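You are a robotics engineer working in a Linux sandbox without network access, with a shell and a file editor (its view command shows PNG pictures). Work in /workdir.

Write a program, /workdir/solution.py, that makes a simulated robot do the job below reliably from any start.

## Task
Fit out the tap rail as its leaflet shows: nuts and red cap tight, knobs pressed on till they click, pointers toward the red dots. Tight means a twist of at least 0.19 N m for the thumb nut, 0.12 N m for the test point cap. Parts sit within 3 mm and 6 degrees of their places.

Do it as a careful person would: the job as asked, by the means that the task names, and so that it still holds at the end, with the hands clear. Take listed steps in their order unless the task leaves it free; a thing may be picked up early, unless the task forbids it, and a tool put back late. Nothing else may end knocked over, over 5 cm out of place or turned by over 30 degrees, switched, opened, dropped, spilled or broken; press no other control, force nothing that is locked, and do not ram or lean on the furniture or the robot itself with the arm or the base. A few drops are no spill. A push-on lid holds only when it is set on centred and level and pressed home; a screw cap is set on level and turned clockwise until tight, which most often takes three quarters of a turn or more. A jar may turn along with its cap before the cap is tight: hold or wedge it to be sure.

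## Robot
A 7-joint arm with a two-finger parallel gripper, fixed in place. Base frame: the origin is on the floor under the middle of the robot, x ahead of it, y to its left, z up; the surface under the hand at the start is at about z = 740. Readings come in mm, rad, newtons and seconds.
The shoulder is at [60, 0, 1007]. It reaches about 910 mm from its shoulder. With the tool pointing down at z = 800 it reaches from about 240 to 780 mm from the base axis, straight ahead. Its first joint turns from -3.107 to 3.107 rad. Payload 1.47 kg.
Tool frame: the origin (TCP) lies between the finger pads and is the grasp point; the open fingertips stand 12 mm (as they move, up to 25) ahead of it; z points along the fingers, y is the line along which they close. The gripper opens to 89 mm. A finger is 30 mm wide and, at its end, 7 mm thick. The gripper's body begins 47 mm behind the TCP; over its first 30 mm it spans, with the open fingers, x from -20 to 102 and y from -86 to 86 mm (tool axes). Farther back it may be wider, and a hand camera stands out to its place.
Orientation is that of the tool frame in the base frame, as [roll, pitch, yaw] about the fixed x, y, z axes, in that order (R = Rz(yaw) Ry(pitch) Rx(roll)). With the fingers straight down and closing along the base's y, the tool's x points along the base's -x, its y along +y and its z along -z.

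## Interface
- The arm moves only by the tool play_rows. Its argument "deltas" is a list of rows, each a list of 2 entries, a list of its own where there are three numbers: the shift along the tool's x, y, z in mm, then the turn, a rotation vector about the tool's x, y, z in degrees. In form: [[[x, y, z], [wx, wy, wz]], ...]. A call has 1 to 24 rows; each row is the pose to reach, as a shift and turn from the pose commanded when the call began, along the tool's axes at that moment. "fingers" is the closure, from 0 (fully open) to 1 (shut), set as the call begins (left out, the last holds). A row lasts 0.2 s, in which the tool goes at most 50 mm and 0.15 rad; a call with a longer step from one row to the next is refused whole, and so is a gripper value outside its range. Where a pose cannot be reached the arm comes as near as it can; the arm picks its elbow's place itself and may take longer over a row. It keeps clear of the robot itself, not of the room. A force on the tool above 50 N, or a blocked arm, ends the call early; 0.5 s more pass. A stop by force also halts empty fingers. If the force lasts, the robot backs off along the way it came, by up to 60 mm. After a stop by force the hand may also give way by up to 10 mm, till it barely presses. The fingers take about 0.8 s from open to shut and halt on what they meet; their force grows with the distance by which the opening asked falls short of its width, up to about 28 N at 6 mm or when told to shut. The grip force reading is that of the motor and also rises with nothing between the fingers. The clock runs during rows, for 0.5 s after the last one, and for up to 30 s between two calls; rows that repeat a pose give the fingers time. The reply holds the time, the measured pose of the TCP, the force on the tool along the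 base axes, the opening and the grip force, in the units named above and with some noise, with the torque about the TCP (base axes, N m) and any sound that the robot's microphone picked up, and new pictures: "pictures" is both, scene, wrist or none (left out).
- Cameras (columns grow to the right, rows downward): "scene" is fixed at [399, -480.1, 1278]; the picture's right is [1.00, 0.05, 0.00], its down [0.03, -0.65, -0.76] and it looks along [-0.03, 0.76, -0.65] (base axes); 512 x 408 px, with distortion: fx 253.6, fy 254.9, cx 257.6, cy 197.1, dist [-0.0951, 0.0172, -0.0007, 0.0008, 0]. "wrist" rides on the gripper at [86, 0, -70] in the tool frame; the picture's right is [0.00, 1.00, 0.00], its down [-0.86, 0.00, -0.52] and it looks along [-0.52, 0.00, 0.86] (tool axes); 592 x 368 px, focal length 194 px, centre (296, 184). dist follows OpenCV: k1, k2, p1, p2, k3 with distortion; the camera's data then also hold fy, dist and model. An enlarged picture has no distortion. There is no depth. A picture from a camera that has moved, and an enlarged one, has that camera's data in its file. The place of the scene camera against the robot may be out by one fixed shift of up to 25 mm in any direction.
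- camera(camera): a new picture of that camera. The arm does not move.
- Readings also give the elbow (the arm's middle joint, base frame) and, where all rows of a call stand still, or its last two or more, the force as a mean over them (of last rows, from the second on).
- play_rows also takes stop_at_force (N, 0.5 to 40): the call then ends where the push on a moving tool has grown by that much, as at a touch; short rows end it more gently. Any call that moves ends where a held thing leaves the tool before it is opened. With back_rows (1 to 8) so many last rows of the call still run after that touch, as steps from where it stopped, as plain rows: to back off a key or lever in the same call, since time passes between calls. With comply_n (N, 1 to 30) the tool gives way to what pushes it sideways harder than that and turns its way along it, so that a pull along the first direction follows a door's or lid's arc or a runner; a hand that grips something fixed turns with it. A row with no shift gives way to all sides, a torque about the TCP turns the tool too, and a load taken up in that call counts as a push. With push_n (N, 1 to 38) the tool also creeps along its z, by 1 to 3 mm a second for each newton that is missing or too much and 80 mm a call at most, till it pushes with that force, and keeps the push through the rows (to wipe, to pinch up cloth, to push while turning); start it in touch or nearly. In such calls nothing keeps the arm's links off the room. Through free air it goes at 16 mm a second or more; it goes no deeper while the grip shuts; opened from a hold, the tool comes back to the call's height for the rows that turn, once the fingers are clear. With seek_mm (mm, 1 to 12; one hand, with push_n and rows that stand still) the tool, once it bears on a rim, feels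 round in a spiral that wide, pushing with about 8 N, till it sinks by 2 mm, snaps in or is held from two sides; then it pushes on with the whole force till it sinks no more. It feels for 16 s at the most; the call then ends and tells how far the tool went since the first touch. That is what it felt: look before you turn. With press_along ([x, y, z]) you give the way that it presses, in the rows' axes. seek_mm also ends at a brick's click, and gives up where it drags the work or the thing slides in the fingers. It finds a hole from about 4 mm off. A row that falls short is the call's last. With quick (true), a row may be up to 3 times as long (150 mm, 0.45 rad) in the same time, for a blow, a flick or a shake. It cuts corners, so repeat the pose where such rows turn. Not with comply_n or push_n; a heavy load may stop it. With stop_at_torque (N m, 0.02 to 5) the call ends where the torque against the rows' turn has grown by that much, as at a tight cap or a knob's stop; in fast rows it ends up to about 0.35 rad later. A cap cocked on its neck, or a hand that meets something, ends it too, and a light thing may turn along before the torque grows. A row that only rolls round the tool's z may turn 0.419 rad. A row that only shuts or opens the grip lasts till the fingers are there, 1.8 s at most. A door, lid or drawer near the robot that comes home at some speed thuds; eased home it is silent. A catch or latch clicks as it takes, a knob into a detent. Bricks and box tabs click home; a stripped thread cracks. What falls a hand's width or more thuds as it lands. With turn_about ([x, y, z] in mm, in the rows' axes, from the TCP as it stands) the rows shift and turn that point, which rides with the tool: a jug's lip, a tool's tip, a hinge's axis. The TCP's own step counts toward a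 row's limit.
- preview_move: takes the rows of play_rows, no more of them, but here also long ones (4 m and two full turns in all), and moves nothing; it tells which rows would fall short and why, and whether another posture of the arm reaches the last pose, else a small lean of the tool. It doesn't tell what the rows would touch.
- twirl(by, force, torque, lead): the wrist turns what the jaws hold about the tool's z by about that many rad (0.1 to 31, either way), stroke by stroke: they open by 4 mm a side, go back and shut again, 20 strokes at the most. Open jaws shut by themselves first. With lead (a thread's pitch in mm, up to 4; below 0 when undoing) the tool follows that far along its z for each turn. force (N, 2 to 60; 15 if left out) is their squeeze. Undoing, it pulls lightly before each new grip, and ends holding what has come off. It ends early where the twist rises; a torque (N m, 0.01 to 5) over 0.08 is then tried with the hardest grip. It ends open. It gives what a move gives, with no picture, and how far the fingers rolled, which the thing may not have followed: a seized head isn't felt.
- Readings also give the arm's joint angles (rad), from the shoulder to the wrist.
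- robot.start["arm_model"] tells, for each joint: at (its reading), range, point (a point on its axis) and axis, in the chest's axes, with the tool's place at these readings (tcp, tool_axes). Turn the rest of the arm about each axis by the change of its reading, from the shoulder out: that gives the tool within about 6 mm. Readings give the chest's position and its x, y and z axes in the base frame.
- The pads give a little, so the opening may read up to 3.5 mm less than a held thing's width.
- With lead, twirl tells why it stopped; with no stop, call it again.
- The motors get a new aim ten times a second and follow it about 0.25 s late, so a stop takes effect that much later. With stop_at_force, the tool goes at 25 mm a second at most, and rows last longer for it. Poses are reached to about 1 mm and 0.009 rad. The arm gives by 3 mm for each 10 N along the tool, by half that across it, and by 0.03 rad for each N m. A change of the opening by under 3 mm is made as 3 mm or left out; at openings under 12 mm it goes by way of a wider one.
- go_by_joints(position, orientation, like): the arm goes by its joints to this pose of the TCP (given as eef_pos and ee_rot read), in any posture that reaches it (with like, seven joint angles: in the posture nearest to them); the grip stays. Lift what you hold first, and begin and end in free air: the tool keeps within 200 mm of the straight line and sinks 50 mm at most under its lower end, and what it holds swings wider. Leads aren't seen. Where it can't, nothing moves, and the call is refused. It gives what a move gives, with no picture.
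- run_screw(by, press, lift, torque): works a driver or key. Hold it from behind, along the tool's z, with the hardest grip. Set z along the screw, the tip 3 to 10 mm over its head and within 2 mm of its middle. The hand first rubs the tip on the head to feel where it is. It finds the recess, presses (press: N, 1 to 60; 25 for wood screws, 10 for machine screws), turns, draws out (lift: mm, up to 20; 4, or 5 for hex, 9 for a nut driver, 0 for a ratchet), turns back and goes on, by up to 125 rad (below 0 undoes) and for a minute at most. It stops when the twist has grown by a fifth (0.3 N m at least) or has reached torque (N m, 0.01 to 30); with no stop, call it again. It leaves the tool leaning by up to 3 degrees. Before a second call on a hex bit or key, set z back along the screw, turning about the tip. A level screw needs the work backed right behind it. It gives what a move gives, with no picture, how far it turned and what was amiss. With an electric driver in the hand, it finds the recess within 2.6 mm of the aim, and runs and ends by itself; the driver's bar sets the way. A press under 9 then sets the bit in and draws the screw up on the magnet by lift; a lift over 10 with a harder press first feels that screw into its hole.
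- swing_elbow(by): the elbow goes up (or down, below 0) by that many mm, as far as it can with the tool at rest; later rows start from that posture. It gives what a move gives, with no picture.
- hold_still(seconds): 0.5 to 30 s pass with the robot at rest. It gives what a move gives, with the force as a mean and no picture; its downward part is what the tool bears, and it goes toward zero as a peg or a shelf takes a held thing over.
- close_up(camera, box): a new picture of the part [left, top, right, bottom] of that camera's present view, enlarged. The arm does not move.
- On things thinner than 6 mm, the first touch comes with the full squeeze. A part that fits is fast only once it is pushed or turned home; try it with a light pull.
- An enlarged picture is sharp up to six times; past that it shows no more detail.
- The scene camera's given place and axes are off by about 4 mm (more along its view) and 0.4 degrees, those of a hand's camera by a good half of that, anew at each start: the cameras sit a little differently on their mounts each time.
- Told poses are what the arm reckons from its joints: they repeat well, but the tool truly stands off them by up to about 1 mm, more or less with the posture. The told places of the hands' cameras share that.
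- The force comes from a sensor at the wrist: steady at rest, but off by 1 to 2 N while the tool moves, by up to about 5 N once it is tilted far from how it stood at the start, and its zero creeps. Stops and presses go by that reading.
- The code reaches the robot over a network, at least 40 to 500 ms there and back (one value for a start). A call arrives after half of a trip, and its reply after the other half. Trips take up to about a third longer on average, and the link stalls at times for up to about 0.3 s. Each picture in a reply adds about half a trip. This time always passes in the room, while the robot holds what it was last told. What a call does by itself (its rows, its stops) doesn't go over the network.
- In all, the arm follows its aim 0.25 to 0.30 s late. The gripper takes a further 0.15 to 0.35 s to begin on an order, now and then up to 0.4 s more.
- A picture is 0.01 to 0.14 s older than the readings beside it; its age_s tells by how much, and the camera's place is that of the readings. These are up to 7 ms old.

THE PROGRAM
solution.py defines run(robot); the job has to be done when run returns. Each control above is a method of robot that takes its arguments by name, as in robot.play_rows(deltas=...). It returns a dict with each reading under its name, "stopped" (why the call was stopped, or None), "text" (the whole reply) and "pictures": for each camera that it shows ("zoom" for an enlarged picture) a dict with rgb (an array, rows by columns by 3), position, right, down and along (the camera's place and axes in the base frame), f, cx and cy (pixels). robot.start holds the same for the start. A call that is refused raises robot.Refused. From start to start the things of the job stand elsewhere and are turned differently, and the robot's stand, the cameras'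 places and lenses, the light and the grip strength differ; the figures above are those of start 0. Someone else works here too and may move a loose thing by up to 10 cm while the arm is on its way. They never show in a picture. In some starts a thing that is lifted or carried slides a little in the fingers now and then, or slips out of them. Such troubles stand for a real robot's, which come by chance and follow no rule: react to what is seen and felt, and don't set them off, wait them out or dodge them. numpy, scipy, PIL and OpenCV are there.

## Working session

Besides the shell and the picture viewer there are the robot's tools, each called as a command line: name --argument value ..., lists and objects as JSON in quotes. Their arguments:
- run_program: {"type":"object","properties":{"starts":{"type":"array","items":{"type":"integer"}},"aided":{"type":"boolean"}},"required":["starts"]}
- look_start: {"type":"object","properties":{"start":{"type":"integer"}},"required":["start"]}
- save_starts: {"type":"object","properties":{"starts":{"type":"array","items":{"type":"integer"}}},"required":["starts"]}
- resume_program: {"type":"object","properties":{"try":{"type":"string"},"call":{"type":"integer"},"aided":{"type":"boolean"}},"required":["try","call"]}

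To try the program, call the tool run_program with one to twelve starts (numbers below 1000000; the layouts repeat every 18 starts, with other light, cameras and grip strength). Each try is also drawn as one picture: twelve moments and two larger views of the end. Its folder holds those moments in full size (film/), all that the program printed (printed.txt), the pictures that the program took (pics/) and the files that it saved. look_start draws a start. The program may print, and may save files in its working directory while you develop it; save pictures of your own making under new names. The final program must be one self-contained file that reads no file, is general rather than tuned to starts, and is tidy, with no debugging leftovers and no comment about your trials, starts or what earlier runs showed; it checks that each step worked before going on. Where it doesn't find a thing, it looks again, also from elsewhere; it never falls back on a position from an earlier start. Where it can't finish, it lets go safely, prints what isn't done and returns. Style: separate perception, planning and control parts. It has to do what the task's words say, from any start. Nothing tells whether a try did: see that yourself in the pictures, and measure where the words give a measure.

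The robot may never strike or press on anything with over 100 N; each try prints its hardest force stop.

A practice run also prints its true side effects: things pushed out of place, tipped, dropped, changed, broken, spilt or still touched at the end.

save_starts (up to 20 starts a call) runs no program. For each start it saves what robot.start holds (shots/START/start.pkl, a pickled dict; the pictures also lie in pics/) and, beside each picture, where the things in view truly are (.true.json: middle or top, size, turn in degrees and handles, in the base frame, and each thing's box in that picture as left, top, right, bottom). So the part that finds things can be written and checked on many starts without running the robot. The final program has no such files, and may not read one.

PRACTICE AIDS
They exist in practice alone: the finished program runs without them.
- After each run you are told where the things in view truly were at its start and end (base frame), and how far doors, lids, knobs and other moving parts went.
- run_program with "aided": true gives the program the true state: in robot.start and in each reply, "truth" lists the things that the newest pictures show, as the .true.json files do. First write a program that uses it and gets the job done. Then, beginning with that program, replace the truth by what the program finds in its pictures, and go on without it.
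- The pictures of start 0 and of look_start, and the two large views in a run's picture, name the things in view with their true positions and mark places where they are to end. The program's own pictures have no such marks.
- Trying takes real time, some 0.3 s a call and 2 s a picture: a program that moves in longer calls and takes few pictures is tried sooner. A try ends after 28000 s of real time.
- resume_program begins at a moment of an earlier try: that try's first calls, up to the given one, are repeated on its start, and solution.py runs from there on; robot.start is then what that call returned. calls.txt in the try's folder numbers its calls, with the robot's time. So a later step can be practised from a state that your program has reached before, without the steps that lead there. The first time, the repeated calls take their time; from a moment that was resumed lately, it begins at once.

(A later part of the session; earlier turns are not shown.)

```bash
cd /workdir; cat src/43_handler.py src/44_job.py
```

```text
class Handler:
    """Picks parts up, carries them and sets them down."""

    CRUISE = 135.0

    def __init__(self, scout):
        self.scout, self.arm, self.camera = scout, scout.arm, scout.camera
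        self.bench, self.planner = scout.bench, scout.planner
        self.move = None       # the move of the part in the hand
        self.in_hand = Pose()  # that part's pose in the tool's frame

    def hang(self, tool):
        """How far the fingers, or what they hold, reach below the TCP."""
        points = tip_corners(self.arm.gap)
        if self.move is not None:
            points = np.vstack([points, self.in_hand.to_world(self.move.part.kind.shape.surface)])
        return -(points @ tool.R[2]).min()

    def travel(self, goal):
        """Rises, goes over everything on the bench and comes down on a pose."""
        arm, kinematics = self.arm, self.arm.kinematics
        if self.move is None and max(abs(arm.joints[[2, 4]])) > 0.7:
            self.scout.rise()
            arm.swing(kinematics.above(goal, arm.aim.p[2]))
        height = self.bench.level + self.CRUISE + max(self.hang(arm.aim), self.hang(goal))
        up, over = kinematics.above(arm.aim, height), kinematics.above(goal, height)
        joints = kinematics.solve(over)
        if joints is None:
            raise Setback("a pose is out of reach")
        arm.go(between(arm.aim, up, 30) + kinematics.sweep(up, arm.joints, over, joints) + between(over, goal, 30))

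    def fetch(self, kind, goal):
        """Ends with a part of this kind in the hand, held so that it can be set at the goal."""
        for _ in range(10):
            self.scout.search(kind)
            move = self.planner.next_move(kind, goal)
            if move is None:
                self.bench.parts = [part for part in self.bench.parts if part.kind is not kind]
                raise Setback(f"no {kind.name} can be gripped")
            if self.pick(move):
                if move.goal is goal:
                    return
                self.put_down(move.leave)
        raise Setback(f"no {kind.name} could be picked up")

    def pick(self, move):
        """Takes the part of a move.  Returns False where it is not as it was thought to be."""
        part, grip, kind = move.part, move.grip, move.part.kind
        self.travel(move.take.raised(Planner.APPROACH))
        self.arm.set_gap(grip.width + grip.room)
        self.arm.zero_force()
        view, seen = self.scout.look_at(part)
        if seen is None:
            return False
        period = kind.period if part.stands else 2 * np.pi
        turned = wrap(rotvec_of(seen.pose.R @ part.pose.R.T)[2], period) if period else 0.0
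        height = self.bench.level - 0.4 if part.stands else part.pose.p[2]
        seen.pose = Pose([*seen.pose.p[:2], height], turn(UP * turned) @ part.pose.R)
        take = seen.pose @ part.pose.inverse() @ move.take
        if (np.linalg.norm(seen.pose.p - part.pose.p) > 6 or abs(turned) > 8 * DEG
                or hand_clearance(self.bench.obstacles(seen), take, grip.width + grip.room) < 0.5):
            return False
        self.grasp(replace(move, part=seen, take=take), [view])
        return True

    def grasp(self, move, views):
        """Comes down round a part, makes sure that it is between the fingers, grips and lifts it."""
        arm, part, grip, kind = self.arm, move.part, move.grip, move.part.kind
        arm.line(move.take.raised(part.surface[:, 2].max() + 10 + self.hang(move.take) - move.take.p[2]))
        if arm.feel(move.take, 4, 5) and arm.pose.p[2] > move.take.p[2] + 2:
            self.bench.fallen.add(kind)
            self.bench.bumps.append(move.take)
            raise Setback(f"the fingers met something over the {kind.name}")
        pose = self.see_between_fingers(part, views)
        arm.set_gap(grip.ask)
        arm.rest(2)
        self.bench.parts = [other for other in self.bench.parts if other is not part]
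        self.move, self.in_hand = move, grip.rolled @ arm.pose.inverse() @ pose
        self.in_hand.p[1] = 0.0
        if not self.grips():
            self.let_go(0)
            self.scout.recover(kind, part.middle)
            raise Setback(f"the fingers did not close on the {kind.name} as they should")
        arm.line(move.take.raised(Planner.APPROACH), 15)

    def see_between_fingers(self, part, views):
        """The pose of the part that the open fingers stand round, as far as the camera can see it."""
        kind = part.kind
        low = self.camera.look(part.middle, {PANELS: 1.2, TAPS: 2.6}.get(kind, 3.5))
        if views and not self.scout.finder.in_sight(part.middle, low):
            return part.pose
        slack = np.array([2, 2, 2, 0, 0, 0 if kind.turned and part.stands else 0.05])
        score, pose = refine(views + [low], kind.shape, part.pose, slack, blur=8)
        if min(score, refine([low], kind.shape, pose, np.array([1, 1, 0, 0, 0, 0]))[0]) < 0.6 * kind.sure:
            raise Setback(f"the {kind.name} is not between the fingers")
        return pose

    def grips(self):
        """Whether the opening is that of the part which should be in the hand."""
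        return -3.5 < self.arm.gap - self.move.grip.width < 2.0

    def check_held(self, view):
        """Measures where the part sits between the fingers."""
        kind, expected = self.move.part.kind, view.tool @ self.in_hand
        score, pose = sight_held(view, kind, expected)
        if not self.grips() or score < 0.6 * kind.sure or np.linalg.norm(pose.p - expected.p) > 1.8:
            raise Setback(f"the {kind.name} has moved in the fingers")
        self.in_hand = view.tool.inverse() @ pose

    def tool_for(self, goal, near):
        """The tool's pose, close to near, that has the held part at the goal."""
        kind, part = self.move.part.kind, near @ self.in_hand
        spin = wrap(goal.yaw - part.yaw, kind.period) if kind.period else 0.0
        upright = Pose.upright(goal.p, part.yaw + spin)
        return upright @ self.in_hand.inverse()

    def put_down(self, tool):
        """Sets the held part on the bench, with the tool at about this pose."""
        arm, part = self.arm, self.move.part
        self.travel(tool.raised(40))
        arm.zero_force()
        arm.feel(tool.raised(8), 5, 3) or arm.feel(tool.raised(-3), 1.2, 3)
        if arm.pose.p[2] > tool.p[2] + 8:
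            raise Setback("the place for setting a part down is taken")
        placed = Part(part.kind, arm.pose @ self.in_hand, 1.0)
        self.let_go(placed.surface[:, 2].max() - self.bench.level + 15)
        if part.stands:
            self.bench.parts.append(replace(placed, pose=Pose.upright(placed.pose.p, placed.pose.yaw)))
        else:
            self.scout.recover(part.kind, placed.middle)

    def let_go(self, rise):
        self.arm.set_gap(max(self.arm.gap, self.move.grip.width) + Grip.LET_GO)
        self.move = None
        self.arm.line(self.arm.aim.raised(rise), 12)

    def holds_something(self):
        """Whether anything is left in the hand.  Round a soft part the fingers would not close, so it is looked for."""
        grip, kind = self.move.grip, self.move.part.kind
        self.arm.rest(8)
        if not grip.ask:
            return self.arm.gap > 0.5 * grip.width
        points = (self.arm.pose @ self.in_hand).to_world(kind.shape.surface)
        view = self.camera.look(points.mean(0), 3)
        return has_colour(view.colours(points), kind.colour, self.scout.wood).mean() > 0.25

    def empty_hand(self):
        """Puts back what is still in the hand, or looks for what has fallen out of it."""
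        move = self.move
        if move is None:
            return
        if not self.holds_something():
            self.let_go(0)
            self.scout.recover(move.part.kind, self.arm.pose.p)
        elif move.part.surface[:, 2].min() < self.bench.level + 5 and not move.grip.roll:
            self.put_down(move.take)
        else:
            spots = self.planner.free_spots(move.part)
            if not spots:
                raise Setback("there is no room to set a part down")
            self.put_down(spots[0] @ move.part.pose.inverse() @ move.take @ move.grip.rolled.inverse())


class Fitter:
    """Fits one part after another to the rail, and checks each."""

    ATTEMPTS = 8
    # The push (N) that gets a held part on to its pin.
    PUSH = {CAPS: 5, NUTS: 5, KNOBS: 24}

    def __init__(self, handler):
        self.handler, self.arm, self.camera = handler, handler.arm, handler.camera
        self.bench, self.planner = handler.bench, handler.planner
        self.rail = self.bench.rail  # as it showed at the present seat
        self.visited = False         # whether a part may be on the present pin
        self.clicks = 0              # how many had been heard when the present seat was begun

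    def complete(self, seat):
        """Fits a seat's part, trying again after a setback."""
        self.rail, self.visited, self.clicks = self.bench.rail, False, self.arm.clicks
        for _ in range(self.ATTEMPTS):
            try:
                self.handler.empty_hand()
                self.fit(seat)
                self.bench.mark_fitted(seat)
                return
            except Setback as setback:
                print(f"{seat.name}: {setback}")
        raise Setback(f"the {seat.name} could not be fitted")

    def fit(self, seat):
        kind, handler = seat.kind, self.handler
        tool, found = None, None
        if self.visited:
            tool = self.planner.at_seat(seat)
            handler.travel(tool.raised(seat.depth + 25))
            self.arm.set_gap(GRIPS[kind][0].width + Grip.LET_GO)
            found = self.inspect(seat)
        if found is None:
            handler.fetch(kind, self.bench.rail @ seat.pose)
        elif self.askew(seat, found) or kind not in (CAPS, NUTS, SEALS, KNOBS) and not self.is_home(seat, found):
            self.take_off(seat, found)
        if handler.move is not None:
            tool = self.align(seat)
            found = self.insert(seat, tool)
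            if kind is KNOBS:
                found = self.inspect(seat)
                if found is None or self.askew(seat, found):
                    raise Setback("it does not point to its dot")
        if kind in TIGHT:
            self.screw_down(seat, tool, found)
        elif kind in (SEALS, KNOBS):
            self.press_home(seat, tool)
        found = self.inspect(seat)
        if found is None or not self.is_home(seat, found):
            raise Setback("it is not in its place")

    def inspect(self, seat):
        """The pose, in the rail's frame, of the part on a seat's pin; None if none shows."""
        kind = seat.kind
        view = self.camera.look(self.rail.to_world([seat.x, 0, seat.z + kind.face]), 1.3 if kind is PANELS else 3)
        view.screens.append((self.bench.assembly(), self.rail))
        score, pose = sight_seated(view, seat, self.rail)
        return pose if score > 0.7 * kind.sure else None

    @staticmethod
    def askew(seat, pose):
        return seat.kind.period > 0 and abs(wrap(pose.yaw, seat.kind.period)) > 4 * DEG

    def is_home(self, seat, pose):
        """Whether a part shows in its place.  A twist or a click has told more than a picture can."""
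        allowed = 3.6 if seat.kind in (CAPS, NUTS, KNOBS) else 2.4
        return abs(pose.p[2] - seat.z) < allowed and not self.askew(seat, pose)

    def take_off(self, seat, found):
        """Lifts a part that sits badly off its pin again."""
        part = Part(seat.kind, self.rail @ found)
        move = self.planner.transfer(part, self.rail @ seat.pose)
        if move is None:
            raise Setback("it sits badly and cannot be gripped")
        self.handler.travel(move.take.raised(seat.depth + 25))
        self.arm.set_gap(move.grip.width + move.grip.room)
        self.handler.grasp(move, [])
        self.clicks = self.arm.clicks

    def align(self, seat):
        """Brings the held part just over its pin.  Returns the tool's pose that has the part home."""
        arm, handler, kind = self.arm, self.handler, seat.kind
        tool = handler.tool_for(self.rail @ seat.pose, handler.move.leave)
        target, views = self.rail.to_world([seat.x, 0, seat.entry + 8]), []
        self.visited = True
        if kind is PANELS:
            handler.travel(tool.raised(seat.depth + 20))
        else:
            handler.travel(tool.raised(seat.depth + 69))
            views.append(self.camera.look(target, 3))
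            arm.line(tool.raised(seat.depth + 14), 15)
        views.append(self.camera.look(target, 1.3 if kind is PANELS else 3))
        handler.check_held(views[-1])
        if kind is not PANELS:
            for view in views:
                view.screens.append((kind.shape, view.tool @ handler.in_hand))
            self.rail = sight_pin(views, self.bench.assembly(), seat.pin, self.bench.rail)
        return handler.tool_for(self.rail @ seat.pose, tool)

    def insert(self, seat, home):
        """Lowers the held part on to its pin and lets go.  Returns its pose in the rail's frame."""
        arm, kind = self.arm, seat.kind
        arm.line(home.raised(seat.depth + 3))
        arm.zero_force()
        near = home.raised(max(-3, seat.depth - 6))
        arm.feel(near, 1.2, 3 if kind is SEALS else 4) or arm.feel(home.raised(-4), 2.5)
        enough = home.p[2] + (seat.depth - 2.5 if kind in TIGHT else min(8, seat.depth - 4))
        if kind in TIGHT:
            self.start_thread()
        elif kind is not SEALS and arm.pose.p[2] > enough:
            arm.press(self.PUSH.get(kind, 8), home.p[2] + 2)
        if kind is not SEALS and arm.pose.p[2] > enough:
            self.feel_for_pin(seat, home)
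            if arm.pose.p[2] > enough:
                raise Setback("it does not go on to its pin")
        found = self.rail.inverse() @ arm.pose @ self.handler.in_hand
        self.handler.let_go(0 if kind in TIGHT else 25)
        return found

    def feel_for_pin(self, seat, home):
        arm = self.arm
        arm.rest(6, push_n=max(8, 0.7 * self.PUSH.get(seat.kind, 8)), seek_mm=4)
        if seat.kind in TIGHT:
            self.start_thread()
        else:
            arm.feel(home.raised(-4), 2.5)

    def start_thread(self):
        """Turns the held part a third of a turn under a light push, so that its thread takes."""
        arm = self.arm
        arm.rest(5, push_n=5)
        for _ in range(3):
            if arm.joints[6] < 1.9:
                arm.follow([arm.aim @ spin_by(0.15 * i) for i in range(1, 7)], push_n=5)

    def screw_down(self, seat, tool, found):
        """Runs a threaded part down and proves that it is tight."""
        arm, needed = self.arm, TIGHT[seat.kind]
        open_gap = GRIPS[seat.kind][0].width + Grip.LET_GO
        if arm.pose.p[2] > tool.p[2] + found.p[2] - seat.z + 5:
            arm.feel(tool.raised(found.p[2] - seat.z), 4)
        turned, stopped = 0.0, None
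        while not stopped and turned < 70:
            stopped, rolled = arm.twirl(20, needed + 0.075, 1.0)
            turned += max(rolled, 5)
        for _ in range(3):
            borne = arm.twist(needed + 0.06) if stopped and "twist" in stopped else 0.0
            arm.set_gap(open_gap)
            if borne > needed + 0.025:
                break
            arm.line(arm.aim @ spin_by(-35 * DEG))
        arm.line(arm.aim.raised(25), 12)
        if borne <= needed + 0.025:
            raise Setback(f"it did not come tight: {stopped}")

    def press_home(self, seat, tool):
        """Presses on a part's top with the fingertips: astride the nipple for a seal, shut for a knob."""
        arm, kind = self.arm, seat.kind
        gap = 11.0 if kind is SEALS else 6.0
        home = Pose(self.rail.to_world([seat.x, 0, seat.z + kind.height + tip_ahead(gap)]), tool.R)
        arm.line(home.raised(seat.depth + 6))
        arm.set_gap(gap)
        arm.zero_force()
        arm.feel(home.raised(-3), 2.0)
        if kind is SEALS:
            if arm.press(26, home.p[2] - 2) > home.p[2] + 1.3:
                arm.press(43, home.p[2] + 0.3)
        elif arm.clicks == self.clicks:
            arm.press(46, home.p[2] - 3, till_click=True)
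        arm.line(home.raised(25), 12)
        arm.set_gap(GRIPS[kind][0].width + Grip.LET_GO)
        if kind is KNOBS and arm.clicks == self.clicks:
            raise Setback("it has not clicked")


def run(robot):
    scout = Scout(robot, Arm(robot))
    handler = None
    try:
        scout.prepare()
        handler = Handler(scout)
        fitter = Fitter(handler)
        for seat in SEATS:
            fitter.complete(seat)
    except Setback as setback:
        print(f"Stopped: {setback}.")
    if handler is not None:
        for step in (handler.empty_hand, scout.rise):
            try:
                step()
            except Setback as setback:
                print(f"While clearing the hand: {setback}.")
    missing = [seat.name for seat in SEATS if scout.bench is None or seat not in scout.bench.fitted]
    print("Not done: " + "; ".join(missing) if missing else "The tap rail is fitted out.")
```

```bash
cd /workdir; cat src/34_plans.py src/42_scout.py
```

```text
@dataclass(frozen=True)
class Grip:
    """A way to hold a kind of part."""

    width: float         # between the pads
    tips: float          # height of the fingertips over the part's foot
    room: float = 14.0   # how much wider the fingers open to take it
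    turns: tuple = ()    # the tool's yaws in the part's frame; any if empty
    along: float = 0.0   # the grip's place on the part's x axis
    roll: float = 0.0    # a sideways lean for more reach, which the part takes on as it is gripped
    ask: float = 0.0     # the opening asked for to hold it

    LET_GO = 7.0         # how much wider the fingers open to let go

    def tool(self, pose, yaw, lean=0.0):
        """The tool's pose that holds a part which stands at this pose."""
        axes = tool_down(yaw, lean)
        inset = 15 - 8 * min(1, lean / (12 * DEG))
        tip = pose.to_world([self.along, 0, self.tips + inset * np.sin(lean)])
        return Pose(tip - axes @ [inset - 15, 0, tip_ahead(self.width)], axes)

    @property
    def rolled(self):
        """The roll about the fingertips, in the tool's frame."""
        tip, spin = tip_ahead(self.width) * UP, turn([self.roll, 0, 0])
        return Pose(tip - spin @ tip, spin)


ALONG, ACROSS = (0, np.pi), (np.pi / 2, -np.pi / 2)

# For each kind, the best grip first.  A seal is soft and is held lightly to stay round.
GRIPS = {CAPS: [Grip(23.2, 4), Grip(23.2, 4, 8)],
         SEALS: [Grip(17.5, 2.5, ask=16), Grip(17.5, 2.5, 8, ask=16)],
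         TAPS: [Grip(7.8, 30, 18)],
         SWITCHES: [Grip(30.7, 4, 14, ACROSS), Grip(30.7, 4, 8, ACROSS), Grip(25.7, 5.5, 12, ALONG)],
         PANELS: [Grip(54, 2.8, 14, ALONG, along) for along in (5, -25, 35)]
         + [Grip(54, 4.2, 12, ALONG, 5, roll * DEG) for roll in (-5, 5, -8, 8)],
         NUTS: [Grip(25.6, 4), Grip(25.6, 4, 8)],
         BEZELS: [Grip(36.6, 2.5, 12), Grip(36.6, 2.5, 8)],
         KNOBS: [Grip(33.6, 8), Grip(33.6, 8, 8)]}


@dataclass(eq=False)
class Move:
    """A way to take a part and to set it at a goal."""

    part: Part
    grip: Grip
    goal: Pose
    take: Pose
    leave: Pose


def turning_hold(part, grip, axes, spin, level, beside):
    """Where a hand with these axes best takes a part that is then turned by spin and set down again.

    The fingers stay over the level and off the points beside the part.
    Returns (merit, tool pose, how far the part has to fall when let go), or None.
    """
    kind = part.kind
    band = part.pose.to_world(np.outer(np.arange(*kind.band, 0.5), UP))
    corners = tip_corners(grip.width) @ axes.T
    way = unit(np.cross(axes[:, 1], UP))
    along, high = (a.reshape(-1, 1) for a in np.meshgrid(np.arange(-32, 32.1, 1.0), [1.2, 2.5, 4, 6, 9]))
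    origins = band.mean(0) * [1, 1, 0] + along * way + (level + high) * UP - corners[corners[:, 2].argmin()]
    x, _, z = np.moveaxis((band - origins[:, None]) @ axes, -1, 0)
    depth = tip_ahead(grip.width) - z
    held = 0.5 * np.clip(np.minimum(15 - abs(x), np.minimum(depth, 33 - depth)) / 2, 0, 1).sum(1)
    tips_low = ((origins[:, None] + corners) @ spin[2]).min(1)
    fall = np.maximum((part.surface @ spin[2]).min() - tips_low + 1, 0)
    merit = np.where(held > 2.5, 3 * np.sqrt(np.minimum(held, 16)) - 0.6 * fall, -np.inf)
    for i in np.argsort(-merit)[:min(120, np.isfinite(merit).sum())]:
        tool = Pose(origins[i], axes)
        if (hand_clearance(beside, tool, grip.width + grip.room) > 2
                and (kind is not TAPS or hand_clearance(part.surface[::3], tool, grip.width + 5) > 2.5)):
            return merit[i], tool, fall[i]
    return None


class Bench:
    """What is known of the things on the bench."""

    def __init__(self, rail):
        self.rail = rail
        self.fitted = []
        self.parts = []
        self.fallen = set()  # the kinds of which a part may have fallen over
        self.clutter = np.zeros((0, 3))
        self.bumps = []      # tool poses on the way to which the hand met something

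    @property
    def level(self):
        return self.rail.p[2]

    def loose_kinds(self):
        return [kind for kind in KINDS if any(seat.kind is kind and seat not in self.fitted for seat in SEATS)]

    def parts_of(self, kind):
        return sorted((part for part in self.parts if part.kind is kind), key=lambda part: -part.score)

    def mark_fitted(self, seat):
        self.fitted.append(seat)
        self.parts = [part for part in self.parts if part.kind in self.loose_kinds()]

    def assembly(self):
        """The rail with what is fitted to it so far."""
        return Shape(RAIL.solids + [solid for seat in self.fitted for solid in seat.kind.shape.placed(seat.pose)], 2.0)

    def obstacles(self, without=None):
        """Points on top of the rail and the parts."""
        things = [(RAIL, self.rail)] + [(seat.kind.shape, self.rail @ seat.pose) for seat in self.fitted]
        return np.vstack([pose.to_world(shape.surface) for shape, pose in things]
                         + [part.surface for part in self.parts if part is not without])


class Planner:
    """Chooses how the hand comes at things."""

    APPROACH = 80.0
    LEANS = np.array([0, 14, 22, 30, 38, 46]) * DEG
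    # As far as the hand can lean close to the bench, camera down and camera up.
    TURNING_LEANS = np.array([-32, -15, 0, 15, 30, 45, 60]) * DEG

    def __init__(self, kinematics, bench):
        self.kinematics, self.bench = kinematics, bench

    def merit(self, tool, gap, obstacles, wrist):
        """How well a tool pose suits; None where it would hit something known or is out of reach."""
        if self.kinematics.stretch(tool.raised(self.APPROACH)) > Kinematics.REACH:
            return None
        clear = hand_clearance(obstacles, tool, gap)
        joints = self.kinematics.solve(tool) if clear > 1.5 else None
        if (joints is None or not self.kinematics.wrist_is_clear(joints, obstacles, self.bench.level)
                or self.kinematics.solve(tool.raised(self.APPROACH)) is None):
            return None
        bumps = sum(np.linalg.norm(bump.p - tool.p) < 15 and np.trace(bump.R.T @ tool.R) > 2.8
                    for bump in self.bench.bumps)
        return (min(clear, 10) + 0.4 * min(hand_clearance(self.bench.clutter, tool, gap), 8)
                - 1.2 * abs(joints[6] - wrist) - 7 * blocks_sight(obstacles, tool) - 15 * bumps)

    def holds(self, grip, pose, room, lean=0.0, without=None, roll=Pose(), wrist=0.0):
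        """The ways to hold a part at a pose, as {index of the yaw: (merit, tool pose)}."""
        obstacles = self.bench.obstacles(without)
        obstacles = obstacles[np.linalg.norm((obstacles - pose.p)[:, :2], axis=1) < 200 + 200 * lean]
        tools = [grip.tool(pose, pose.yaw + t, lean) @ roll for t in grip.turns or np.arange(0, 360, 10) * DEG]
        merits = [self.merit(tool, grip.width + room, obstacles, wrist) for tool in tools]
        return {i: (merit, tool) for i, (merit, tool) in enumerate(zip(merits, tools)) if merit is not None}

    def transfer(self, part, goal, lean=0.0):
        """The best move of a part to a goal, or None.  A threaded part is left with room to turn the wrist."""
        keyed, wrist = part.kind.period > np.pi, -1.2 * (part.kind in TIGHT)
        for grip in GRIPS[part.kind]:
            takes = self.holds(grip, part.pose, grip.room, lean, part, grip.rolled)
            leaves = self.holds(grip, goal, Grip.LET_GO, lean, part, wrist=wrist) if takes else {}
            pairs = [(takes[i][0] + 1.5 * leaves[j][0], i, j) for i in takes for j in leaves if i == j or not keyed]
            if pairs:
                _, i, j = max(pairs)
                return Move(part, grip, goal, takes[i][1], leaves[j][1])
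        return None

    def at_seat(self, seat):
        """The best tool pose for working on a part that is on its pin."""
        holds = self.holds(GRIPS[seat.kind][0], self.bench.rail @ seat.pose, Grip.LET_GO)
        return max(holds.values(), key=lambda hold: hold[0])[1]

    def free_spots(self, part):
        """Roomy places in easy reach where a part may be set down, best first."""
        points = Plan(self.bench.rail, (-300, 301), (-260, -60), 15.0).points.reshape(-1, 3)
        taken = cKDTree(np.vstack([self.bench.obstacles(part), self.bench.clutter])[:, :2])
        spine = np.outer(np.arange(-115, 126, 30) if part.kind is PANELS else [0], self.bench.rail.R[:, 0])
        room = taken.query((points[:, None] + spine)[..., :2])[0].min(1) - part.kind.radius
        radii = np.array([self.kinematics.radius(point) for point in points])
        merit = np.minimum(room, 45 if part.stands else 70) - 0.02 * np.linalg.norm(points - part.pose.p, axis=1)
        spots = []
        for i in np.argsort(-merit):
            if room[i] > 12 and 330 < radii[i] < 640 and all(np.linalg.norm(points[i] - s.p) > 40 for s in spots):
                swing = self.kinematics.bearing(points[i]) - self.kinematics.bearing(part.pose.p)
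                spots.append(Pose.upright(points[i], self.bench.rail.yaw if len(spine) > 1 else part.pose.yaw + swing))
        return spots[:4]

    def relocation(self, part):
        """A move that makes a part handier: nearer to upright if it has fallen over, else to a better place."""
        if not part.stands:
            return self.turning(part, True) or self.turning(part, False)
        spots = self.free_spots(part)
        moves = (self.transfer(part, spot, lean) for lean in self.LEANS for spot in spots)
        return next(filter(None, moves), None)

    def turning_takes(self, part, upward, obstacles):
        """The ways to take a fallen part, as (merit, grip, tool pose, the turn it is given, its fall), best first.

        The fingers close along a level hinge, and the hand leans about it.  That turns a part by a quarter
        at most: one that lies on its top is laid on its edge first.
        """
        kind, tilt = part.kind, part.pose.tilt
        if tilt < 135 * DEG:
            hinges, wanted, spare = [unit(np.cross(part.pose.R[:, 2], UP))], tilt, kind.steady * DEG
        else:
            hinges = [heading(part.pose.yaw + a * DEG) for a in range(0, 180, 20 if kind.turned else 90)]
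            wanted, spare = 92 * DEG, 8 * DEG
        takes, beside = [], obstacles[part.distance(obstacles) < 30]
        for hinge, side, lean in product(hinges, (1, -1), self.TURNING_LEANS):
            angle = upward * abs(np.clip(lean + side * wanted, *self.TURNING_LEANS[[0, -1]]) - lean)
            if upward and wanted - angle > max(spare, wanted - 91 * DEG):
                continue
            width = np.ptp(part.surface @ hinge) if kind is SWITCHES else GRIPS[kind][0].width
            grip, spin = replace(GRIPS[kind][0], width=width), turn(hinge * angle)
            axes = tool_down(bearing_of(side * hinge) + np.pi / 2, lean)
            hold = turning_hold(part, grip, axes, spin, self.bench.level, beside)
            merit = hold and self.merit(hold[1], grip.width + grip.room, obstacles, 0.0)
            if merit is not None:
                takes.append((merit + 2 * hold[0] + 8 * angle - 2 * abs(lean), grip, hold[1], spin, hold[2]))
        return sorted(takes, key=lambda take: -take[0])

    def turning(self, part, upward):
        """A move that sets a fallen part down in a roomy place, turned upward or as it lay.

        Unless it then stands, it is laid so that the next move can turn it on.
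        """
        spots, known = self.free_spots(part), self.bench.obstacles(part)
        obstacles = np.vstack([known, self.bench.clutter])
        for _, grip, take, spin, fall in self.turning_takes(part, upward, obstacles if upward else known)[:4]:
            moves = []
            for spot, yaw in product(spots, np.arange(0, 360, 24) * DEG):
                laid = Part(part.kind, at_rest(part.kind, turn(UP * yaw) @ spin @ part.pose.R, spot.p))
                leave = laid.pose.raised(fall) @ part.pose.inverse() @ take
                merit = self.merit(leave, grip.width + Grip.LET_GO, obstacles, 0.0)
                if merit is not None and laid.pose.tilt > 40 * DEG:
                    onward = self.turning_takes(laid, True, obstacles)
                    merit = merit + onward[0][0] if onward else None
                if merit is not None:
                    moves.append((merit, Move(part, grip, laid.pose, take, leave)))
            if moves:
                return max(moves, key=lambda move: move[0])[1]
        return None

    def next_move(self, kind, goal):
        """Takes a part of this kind to the goal, else makes one handier, else takes away what stands beside it."""
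        parts = sorted(self.bench.parts_of(kind), key=lambda part: not part.stands)
        beside = [other for part in parts for other in self.bench.parts
                  if other is not part and other.distance(part.middle) < 60]
        moves = chain((self.transfer(part, goal) for part in parts if part.stands),
                      map(self.relocation, parts + beside))
        return next(filter(None, moves), None)

    def viewpoint(self, target, distance, side=0, slant=0):
        """A reachable tool pose that looks down on a point, turned by about side and slanting by slant degrees."""
        for yaw in side + np.array([0, 30, -30, 60, -60]):
            for lean in np.array([18, 10, 26, 0, 34, -10, 42]) - slant:
                axes = tool_down(self.bench.rail.yaw + np.pi / 2 + yaw * DEG, lean * DEG)
                tool = viewpoint(target, axes, distance, 18 * DEG)
                if self.kinematics.solve(tool) is not None:
                    return tool
        return None


class Scout:
    """Finds the rail and keeps track of what lies on the bench."""

    BENCH_GUESS = 740.0
    HIGH = 210.0
    # Turn and lean of the tool (degrees), distance, angle of sight and aim along the rail.
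    CALIBRATION_VIEWS = ((0, 0, 170, 10, 0), (0, -20, 170, 30, 0), (60, 0, 140, 30, -35), (130, 0, 150, 25, -35),
                         (90, 25, 200, 20, 35), (0, 10, 320, 18, 0), (-60, 0, 140, 30, 35), (-130, 0, 150, 25, 35),
                         (-90, -20, 200, 25, -35))
    # Turn of the hand (degrees) and the places, in the rail's frame, that each survey looks at.
    SURVEYS = ((0, [(-290, 85), (0, 85), (290, 85), (290, -170), (0, -170), (-290, -170)]),
               (60, [(-400, -30), (-150, 130), (130, 130), (380, 60), (380, -200), (130, -130), (-130, -130),
                     (-380, -250)]))
    # Turn and slant of the hand (degrees) for the looks at a part that may have fallen over.
    ALL_ROUND = ((0, 0), (0, 35), (-110, 35), (110, 35))

    def __init__(self, robot, arm):
        self.arm, self.camera = arm, HandCamera(robot, arm)
        self.scene = View(robot.start["pictures"]["scene"])
        self.bench = self.planner = self.wood = None

    @property
    def finder(self):
        return PartFinder(self.bench.rail, self.bench.assembly(), self.wood)

    def prepare(self):
        """Measures the rail and the camera's mount, then looks for the parts."""
        rail = self.find_rail()
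        error, rail, misfit = calibrate(self.calibration_views(rail), rail)
        if misfit > 0.6:
            raise Setback("the rail could not be measured")
        self.camera.mount = self.camera.mount @ error
        self.bench = Bench(rail)
        self.planner = Planner(self.arm.kinematics, self.bench)
        views = self.survey(0)
        self.bench.clutter = self.finder.clutter(views, self.bench.parts)

    def find_rail(self):
        """Looks from above wherever the scene picture, or the last look, shows something like the rail."""
        kinematics = self.arm.kinematics
        guesses, visited = guess_rails(self.scene, self.BENCH_GUESS, 5), []
        while guesses and len(visited) < 8:
            guess = guesses.pop(0)
            yaw = guess.yaw + np.pi / 2
            yaw += np.pi * (np.cos(yaw - kinematics.bearing(guess.p)) < 0)
            tool = viewpoint(guess.p, tool_down(yaw, 18 * DEG), 350, 18 * DEG)
            if (not 350 < kinematics.radius(guess.p) < 720 or kinematics.solve(tool) is None
                    or any(np.linalg.norm(guess.p - place) < 35 for place in visited)):
                continue
            self.arm.swing(tool)
            visited.append(guess.p)
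            score, rail = fit_rail(self.camera.look(guess.p, 1.6), guess)
            if score > 0.4:
                return rail
            guesses = guess_rails(self.camera.look(guess.p, 1.0), self.BENCH_GUESS, 1) + guesses
        raise Setback("the rail was not found")

    def calibration_views(self, rail):
        views = []
        for yaw, lean, distance, sight, x in self.CALIBRATION_VIEWS:
            target = rail.to_world([x, 0, 50])
            tool = viewpoint(target, tool_down(rail.yaw + np.pi / 2 + yaw * DEG, lean * DEG), distance, sight * DEG)
            tool.p[2] = max(tool.p[2], rail.p[2] + 165)
            if self.arm.kinematics.solve(tool) is not None:
                self.arm.swing(tool)
                views.append(self.camera.look(target, max(2.6, distance / 80)))
        return views

    def rise(self):
        self.arm.line(self.arm.kinematics.above(self.arm.aim, self.bench.level + self.HIGH))

    def look_down(self, target, zoom, side=0, slant=0):
        """A view of a point from high over the bench, or None where the arm cannot get there."""
        tool = self.planner.viewpoint(target, 340, side, slant)
        if tool is None:
            return None
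        self.rise()
        self.arm.swing(tool)
        view = self.camera.look(target, zoom)
        view.screens.append((self.bench.assembly(), self.bench.rail))
        return view

    def survey(self, number):
        """Looks over the whole bench for standing parts.  Returns the views."""
        side, places = self.SURVEYS[number]
        views = list(filter(None, (self.look_down(self.bench.rail.to_world([x, y, 0]), 1.8, side) for x, y in places)))
        self.wood = wood_tint(views)
        self.bench.parts = self.finder.update(self.bench.parts, self.bench.loose_kinds(), views)
        return views

    def examine(self, kind, point):
        """Looks at a place from all sides.  Returns whether a part of this kind is there, whichever way up."""
        point = np.r_[point[:2], self.bench.level - 0.4]
        views = list(filter(None, (self.look_down(point + kind.core, 5, *way) for way in self.ALL_ROUND)))
        part = self.finder.examine(kind, views, point) if views else Part(kind, Pose())
        if part.score > kind.sure:
            self.bench.parts = [part] + [other for other in self.bench.parts if not (
                other.kind is kind and other.overlaps(part) or np.linalg.norm(other.middle - part.middle) < 10)]
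        return part.score > kind.sure

    def examine_oddities(self, kind, views, near=None):
        """Examines what stands out in the views, the likeliest first, till a part of this kind is found."""
        oddities = [oddity for view in views for oddity in self.finder.oddities(kind, view, self.bench.parts)]
        oddities.sort(key=lambda odd: -odd[0] + (0 if near is None else np.linalg.norm(odd[1] - near) / 400))
        tried = []
        for _, point in oddities:
            if len(tried) < 4 and all(np.linalg.norm(point - other) > 12 for other in tried):
                tried.append(point)
                if self.examine(kind, point):
                    return

    def recover(self, kind, point):
        """Looks for a part that was dropped or tipped over near a point, and for what it has pushed aside."""
        self.bench.fallen.add(kind)
        point = np.r_[point[:2], self.bench.level]
        view = self.look_down(point, 1.8)
        if view is None:
            return
        kinds = [PANELS]
        if kind is not PANELS:
            self.examine_oddities(kind, [view], point)
            kinds = [other for other in self.bench.loose_kinds() if other not in (kind, PANELS)]
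        self.bench.parts = self.finder.update(self.bench.parts, kinds, [view])

    def search(self, kind):
        """Looks again, and from elsewhere, till a part of this kind is known and it is sure which way up it is."""
        for number in range(len(self.SURVEYS)):
            if not self.bench.parts_of(kind):
                views = self.survey(number)
                if not self.bench.parts_of(kind) and kind.rests:
                    self.examine_oddities(kind, views)
        if not self.bench.parts_of(kind):
            raise Setback(f"no {kind.name} was found")
        for part in self.bench.parts_of(kind) if kind in self.bench.fallen and kind.rests else ():
            if not part.examined:
                self.examine(kind, part.middle)

    def look_at(self, part):
        """Looks at a part from close by.  Returns the view, and the part as it is now or None."""
        kind, bench = part.kind, self.bench
        view = self.camera.look(part.middle, 1.2 if kind is PANELS else 2.4)
        if part.stands:
            bench.parts = self.finder.update(bench.parts, [k for k in bench.loose_kinds() if k is not PANELS], [view])
        else:
            score, pose = refine([view], kind.shape, part.pose, np.array([2, 2, 0, 0, 0, 0.05]), blur=6)
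            bench.parts += [Part(kind, pose, score, True)] * int(score > 0.8 * kind.sure)
        if part in bench.parts:
            bench.parts.remove(part)
        return view, next((new for new in bench.parts_of(kind)
                           if new.stands == part.stands and part.overlaps(new)), None)
```

```bash
cd /workdir; cat src/30_arm_model.py devrun.py mkexp mkcore tmp/exp_slip.py
```

```text
# =============================================================================
# Planning
# =============================================================================

FULL_GAP = 88.8
CAMERA_IN_TOOL = np.array([86.0, 0.0, -70.0])


def tool_down(yaw, lean=0.0):
    """Tool axes with the camera toward yaw; a positive lean points the fingers that way too."""
    x = heading(yaw)
    return np.c_[x, np.cross(-UP, x), -UP] @ turn([0, lean, 0])


def tip_ahead(gap):
    """How far the fingertips stand ahead of the TCP; they swing on an arc."""
    return np.sqrt(53.0 ** 2 - ((gap - 19) / 2) ** 2) - 27.8


def tip_corners(gap):
    """The corners of the fingertips in the tool's frame: away from the camera, and toward it."""
    return np.array([(x, 0, tip_ahead(gap)) for x in (-15.0, 15.0)])


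def hand_boxes(gap):
    """The hand as boxes (x from, x to, |y| from, |y| to, z of the front face) that reach back."""
    half, tip = gap / 2, tip_ahead(gap)
    elbow_y, elbow_z = np.interp(gap, [0, 22, 62, 89], [53, 63, 79, 87]), np.interp(
        gap, [0, 22, 40, 62, 89], [-37, -42, -47, -55, -66])
    boxes = [(-16, 16, half, half + 7, tip), (-9, 9, half, half + 14, tip - 9),
             (-15, 15, half - 2, half + 17, tip - 39), (-22, 32, 0, 51, -47), (-38, 38, 0, 51, -105),
             (-57, 0, 0, 18, -79), (72, 112, 0, 15, -65), (0, 80, 0, 12, -86), (-70, 70, 0, 70, -160)]
    for share in np.arange(6) / 6:
        boxes.append((-8, 8, half, half + 18 + (share + 1 / 6) * (elbow_y - half - 18),
                      tip - 43 + share * (elbow_z - tip + 43)))
    return np.array(boxes, float)


def hand_clearance(points, tool, gap):
    """Least distance from the hand to these points, below zero where one lies inside it."""
    x, y, z = tool.to_local(points).T
    near = (abs(x) < 170) & (abs(y) < 150)
    if not near.any():
        return 60.0
    x, y, z = x[near, None], abs(y[near, None]), z[near, None]
    x0, x1, y0, y1, front = hand_boxes(gap).T
    outside = np.stack([np.maximum(x0 - x, x - x1), np.maximum(np.where(y0 > 0, y0 - y, -99), y - y1), z - front])
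    distance = np.linalg.norm(np.maximum(outside, 0), axis=0) + np.minimum(outside.max(0), 0)
    return min(60.0, distance.min())


def blocks_sight(points, tool):
    """Whether any of these points on top of things stands between the hand's camera and the fingertips."""
    x, y, z = tool.to_local(points).T
    line = np.interp(x, [0, CAMERA_IN_TOOL[0]], [tip_ahead(30), CAMERA_IN_TOOL[2]])
    return ((x > 16) & (x < CAMERA_IN_TOOL[0] + 10) & (abs(y) < 15) & (z < line + 14)).any()


def finger_screen(gap):
    """The fingers as a shape, to tell what they hide from the camera."""
    half, tip = gap / 2, tip_ahead(gap)
    solids = []
    for side in (-1, 1):
        for x, thick, back, front in ((16, 7, 40, 0), (9, 14, 45, 9), (15, 18, 70, 39)):
            y0, y1 = sorted((side * (half + 1), side * (half + thick)))
            solids.append(box(-x, x, y0, y1, tip - back, tip - front))
    return Shape(solids)


class Kinematics:
    """The arm as the robot describes it, kept in one upright posture."""

    EASY = np.array([(-2.9, 2.9), (-0.55, 1.9), (-1, 1), (0.62, 2.9), (-2.9, 2.9), (0.2, 2.9), (-2.9, 2.9)])
    WRIST = 247.0
    HOUSING = 80.0
    REACH = 717.0

    def __init__(self, start):
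        model = start["arm_model"]
        chest = Pose(start["chest position"], np.transpose(start["chest axes"]))
        self.rest = np.array(model["at"])
        self.points = chest.to_world(model["point"])
        self.axes = unit(np.array(model["axis"]) @ chest.R.T)
        self.tool = tool_pose(start)
        self.shoulder = self.points[0]

    def bearing(self, point):
        return bearing_of(point - self.shoulder)

    def radius(self, point):
        return np.hypot(*(point - self.shoulder)[:2])

    def stretch(self, tool):
        """How far the wrist is from the shoulder."""
        return np.linalg.norm(tool.p - self.WRIST * tool.R[:, 2] - self.shoulder)

    def above(self, tool, height):
        """The pose raised to a height, and drawn in where the arm would be too short for it."""
        tool = tool.raised(max(0.0, height - tool.p[2]))
        for _ in range(30):
            if self.stretch(tool) > self.REACH:
                tool = tool.shifted(-5 * heading(self.bearing(tool.p)))
        return tool

    def forward(self, joints):
        """The tool's pose, its Jacobian and the place of each joint."""
        link, points, axes = Pose(), [], []
        for point, axis, angle in zip(self.points, self.axes, joints - self.rest):
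            points.append(link.to_world(point))
            axes.append(link.R @ axis)
            spin = turn(axis * angle)
            link = link @ Pose(point - spin @ point, spin)
        tool = link @ self.tool
        return tool, np.vstack([np.cross(axes, tool.p - np.array(points)).T, np.transpose(axes)]), points

    def solve(self, goal):
        """Joint angles for a tool pose, or None where it is out of comfortable reach."""
        if self.stretch(goal) > self.REACH:
            return None
        bearing = self.bearing(goal.p - self.WRIST * goal.R[:, 2])
        joints = np.array([bearing, 0.3, 0, 1.5, 0, 1.3, wrap(bearing - goal.yaw)])
        for _ in range(25):
            tool, jacobian, _ = self.forward(joints)
            error = np.r_[(goal.p - tool.p) / 300, cv2.Rodrigues(goal.R @ tool.R.T)[0].ravel()]
            if abs(error).max() < 5e-4:
                joints[6] = wrap(joints[6])
                return joints if ((joints > self.EASY[:, 0]) & (joints < self.EASY[:, 1])).all() else None
            jacobian[:3] /= 300
            jacobian[:, 2] = 0
            step = jacobian.T @ np.linalg.solve(jacobian @ jacobian.T + 1e-4 * np.eye(6), error)
            joints = joints + step * min(1, 0.5 / abs(step).max())
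        return None

    def wrist_is_clear(self, joints, points, level):
        """Whether the housing of the sixth joint stays over the bench and these points on top of things."""
        middle = self.forward(joints)[2][5]
        under = points[np.linalg.norm((points - middle)[:, :2], axis=1) < self.HOUSING]
        return middle[2] - self.HOUSING > under[:, 2].max(initial=level + 10)

    def sweep(self, start, start_joints, goal, goal_joints):
        """Tool poses for rows that go round the shoulder and keep the wrist off its stop."""
        swing = wrap(self.bearing(goal.p) - self.bearing(start.p))
        roll = swing - (goal_joints[6] - start_joints[6])
        roll += wrap(goal.yaw - start.yaw - roll)
        lean = rotvec_of(turn(-UP * roll) @ goal.R @ start.R.T)
        count = int(max(abs(swing) * 750 + np.linalg.norm(goal.p - start.p), 350 * (abs(roll) + np.linalg.norm(lean))) / 45) + 1
        poses = []
        for share in np.arange(1, count + 1) / count:
            radius = (1 - share) * self.radius(start.p) + share * self.radius(goal.p)
            point = self.shoulder + radius * heading(self.bearing(start.p) + share * swing)
            point[2] = (1 - share) * start.p[2] + share * goal.p[2]
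            poses.append(Pose(point, turn(UP * roll * share) @ turn(lean * share) @ start.R))
        return poses


def between(start, goal, step=40.0):
    """Tool poses for the rows of a straight move; none if there is no way to go."""
    spin = rotvec_of(goal.R @ start.R.T)
    count = int(np.ceil(max(np.linalg.norm(goal.p - start.p) / step, np.linalg.norm(spin) / 0.13) - 1e-3))
    return [Pose(start.p + share * (goal.p - start.p), turn(share * spin) @ start.R)
            for share in np.arange(1, count + 1) / max(count, 1)]


def tool_pose(reading):
    return Pose(reading["eef_pos"], Rotation.from_euler("xyz", reading["ee_rot"]).as_matrix())


def viewpoint(target, axes, distance, sight):
    """The tool pose that puts the target this far from the camera, at the angle sight from the tool's z."""
    line = np.array([-np.sin(sight), 0, np.cos(sight)])
    return Pose(target - axes @ (CAMERA_IN_TOOL + distance * line), axes)




# ---- development harness ----
import pickle, os, io, time as _time
np.set_printoptions(precision=2, suppress=True, linewidth=170)
_ROBOT=[None]; _LOG=[None]
class _P(pickle.Pickler):
    def persistent_id(self, o):
        if o is _ROBOT[0] and o is not None: return 'robot'
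        for i,k in enumerate(KINDS):
            if o is k: return 'k%d'%i
        for i,k in enumerate(SEATS):
            if o is k: return 's%d'%i
        if isinstance(o,type) and globals().get(o.__name__) is o and o.__module__==__name__: return 'c'+o.__name__
class _U(pickle.Unpickler):
    def persistent_load(self, i):
        return _ROBOT[0] if i=='robot' else {'k':KINDS,'s':SEATS}[i[0]][int(i[1:])] if i[0] in 'ks' else globals()[i[1:]]
def dump(o,name):
    with open(name,'wb') as f: _P(f).dump(o)
def load(name): return _U(open(name,'rb')).load()
def log(*a):
    if _LOG[0]: print(*[round(float(x),2) if isinstance(x,(float,np.floating)) else x for x in a],file=_LOG[0],flush=True)
class Spy:
    def __init__(s,robot,n=0): s._r=robot; s.start=robot.start; s.Refused=robot.Refused; s.n=n; s.t=0
    def __getattr__(s,name):
        f=getattr(s._r,name)
        def g(**k):
            try: r=f(**k)
            except s.Refused as e:
                s.n+=1; log('    REFUSED',name,str(e)[:150]); raise
            s.n+=1; s.t=r.get('time',s.t)
            st=r.get('stopped')
            if st and 'as was asked' not in st and 'torque asked' not in st: log('    STOP #%d'%s.n,name,st[:200])
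            if r.get('heard'): log('    HEARD #%d'%s.n,r['heard'])
            if 'seek_mm' in k: log('    SEEK',r['text'].split('chest axes')[1].split('\n',1)[1:])
            return r
        return g
def _wrap(owner,name,show):
    f=owner[name] if isinstance(owner,dict) else getattr(owner,name)
    def g(*a,**k):
        r=f(*a,**k)
        if _LOG[0] and (name!='feel' or r): log('  ',name,*show(r,*a,**k))
        return r
    if isinstance(owner,dict): owner[name]=g
    else: setattr(owner,name,g)
def lean_of(T): return round(np.degrees(np.arctan2(T.R[2,0],-T.R[2,2])))
_G=globals(); _LV=[0]
def _held(r,v,k,e):
    s,p=refine([v],k.shape,r[1],np.array([3,1,3,.1,.1,0 if k.turned else .05]),r[1].R)
    d=e.inverse()@p
    return r[0],v.tool.R.T@(r[1].p-e.p),wrap(r[1].yaw-e.yaw)/DEG,'| free',s,v.tool.R.T@(p.p-e.p),v.tool.R.T@rotvec_of(p.R@e.R.T)/DEG
_wrap(_G,'sight_held',_held)
_wrap(_G,'sight_pin',lambda r,v,a,p,rail:(r.p-rail.p,))
_wrap(_G,'sight_seated',lambda r,v,s,rail:(r[0],r[1].p-s.pose.p,r[1].yaw/DEG))
_wrap(_G,'calibrate',lambda r,v,rail:(len(v),r[1].p,r[1].yaw/DEG,r[2]))
_wrap(_G,'fit_rail',lambda r,v,g:(r[0],r[1].p))
def _parts(b): return ['%s %.2f %.0f,%.0f;'%(p.kind.name[:7],p.score,*p.pose.p[:2]) for p in b.parts]
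_wrap(Scout,'survey',lambda r,s,n:(n,*_parts(s.bench)))
_wrap(Scout,'look_at',lambda r,s,p:(p.kind.name,p.pose.p[:2],'->',*((r[1].score,r[1].pose.p-p.pose.p,wrap(r[1].pose.yaw-p.pose.yaw,p.kind.period or 1e-9)/DEG) if r[1] else ('GONE',))))
_wrap(Planner,'next_move',lambda r,s,k,g:('none',) if r is None else (r.part.kind.name,'direct' if r.goal is g else 'RELOCATE to %s'%r.goal.p,'tilt',round(r.part.pose.tilt/DEG),'->',round(r.goal.tilt/DEG),'grip %.0f+%.0f'%(r.grip.width,r.grip.room),'lean',lean_of(r.take),'->',lean_of(r.leave),'clear',hand_clearance(s.bench.obstacles(r.part),r.take,r.grip.width+r.grip.room),hand_clearance(s.bench.clutter,r.take,r.grip.width+r.grip.room)))
_wrap(Handler,'grasp',lambda r,s,m,v:('gap',s.arm.gap,s.arm.reading['gripper_force'],s.in_hand.p,'foot z',(m.take@s.in_hand).p[2]-s.bench.level))
_wrap(PartFinder,'examine',lambda r,s,k,v,p:('#%d'%_ROBOT[0].n,k.name,p[:2],'->',r.score,r.middle,'axis',r.pose.R[:,2]))
_wrap(Handler,'put_down',lambda r,s,t:('#%d'%_ROBOT[0].n,))
_wrap(Handler,'holds_something',lambda r,s:(r,s.arm.gap))
_wrap(Handler,'travel',lambda r,s,g:(s.arm.joints,)) if 0 else None
_wrap(Arm,'feel',lambda r,s,g,*a:('met at',s.pose.p-g.p,s.force,np.array(s.reading['ft_torque']))) if os.environ.get('FEEL','1') else None
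_wrap(Arm,'press',lambda r,s,f,fl,till_click=False:(f,'over floor',r-fl,'left',s.force))
_wrap(Arm,'twist',lambda r,s,t:(r,))
_wrap(Arm,'twirl',lambda r,s,*a:(r[1],(r[0] or '')[:30],s.pose.p[2]))
_wrap(Fitter,'insert',lambda r,s,seat,h:(r.p-seat.pose.p,))
_complete=Fitter.complete
def complete(self,seat):
    i=SEATS.index(seat); R=_ROBOT[0]
    self.handler.scout.scene=None
    dump((self,R.n),'ck%d.pkl'%i); log('SEAT',i,seat.name,'call',R.n,'t',R.t,'real',round(_time.time()-_T0[0]),'j',self.arm.joints)
    _complete(self,seat)
Fitter.complete=complete
_print=print
def print(*a,**k):
    if 'file' not in k: log('PRINT #%d'%_ROBOT[0].n if _ROBOT[0] else '',*a)
    _print(*a,**k)
_look=HandCamera.look
def look_and_keep(self,target,zoom):
    v=_look(self,target,zoom)
    with open('views.pkl','ab') as f: _P(f).dump((_ROBOT[0].n,cv2.imencode('.png',v.rgb)[1],v.camera,v.tool,v.f,v.centre,self.arm.gap))
    return v
HandCamera.look=look_and_keep
def views_of(run):
    f=open('/workdir/runs/%s/views.pkl'%run,'rb'); out={}
    while True:
        try: n,rgb,cam,tool,fl,c,gap=_U(f).load()
        except EOFError: return out
        v=View(dict(rgb=cv2.imdecode(rgb,1),f=fl,cx=c[0]+.5,cy=c[1]+.5),cam,tool); v.screens=[(finger_screen(gap),tool)]; v.gap=gap; out[n]=v
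_run=run; _T0=[0]; RESUME=None; LAST=19
def resumed(R):
    fitter,R.n=load('/workdir/runs/%s/ck%d.pkl'%RESUME)
    if not hasattr(fitter.bench,'fallen'): fitter.bench.fallen=set()
    if not hasattr(fitter.bench,'bumps'): fitter.bench.bumps=[]
    return fitter
def run(robot):
    R=_ROBOT[0]=Spy(robot); _LOG[0]=open('log.txt','w'); _T0[0]=_time.time()
    if not RESUME or not robot.start['time']: return _run(R)
    fitter=resumed(R)
    try:
        for seat in SEATS[RESUME[1]:LAST]: fitter.complete(seat)
    except Setback as e: print('Stopped',e)
    fitter.handler.empty_hand(); fitter.handler.scout.rise()
#!/bin/bash
cd /workdir; ./mkcore; cat core.py devrun.py exp.py > solution.py; python3 -c "import solution"
#!/bin/bash
cd /workdir; cat src/[0-4]*.py > core.py
def run(robot):
    R=_ROBOT[0]=Spy(robot); _LOG[0]=open('log.txt','w'); _T0[0]=_time.time()
    F=resumed(R); R.n=CALL; H=F.handler; S=H.scout; B=F.bench; A=F.arm
    A.take(robot.start); A.aim=A.pose
    kind=SEATS[RESUME[1]].kind
    B.parts.remove(min(B.parts_of(kind),key=lambda p:np.linalg.norm((p.middle-A.pose.p)[:2])) if kind is not TAPS else B.parts_of(kind)[0])
    try:
        A.set_gap(30); S.recover(kind,A.pose.p)
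        for seat in SEATS[RESUME[1]:LAST]: F.complete(seat)
    except Setback as e: print('Stopped',e)
    H.empty_hand(); S.rise()
```

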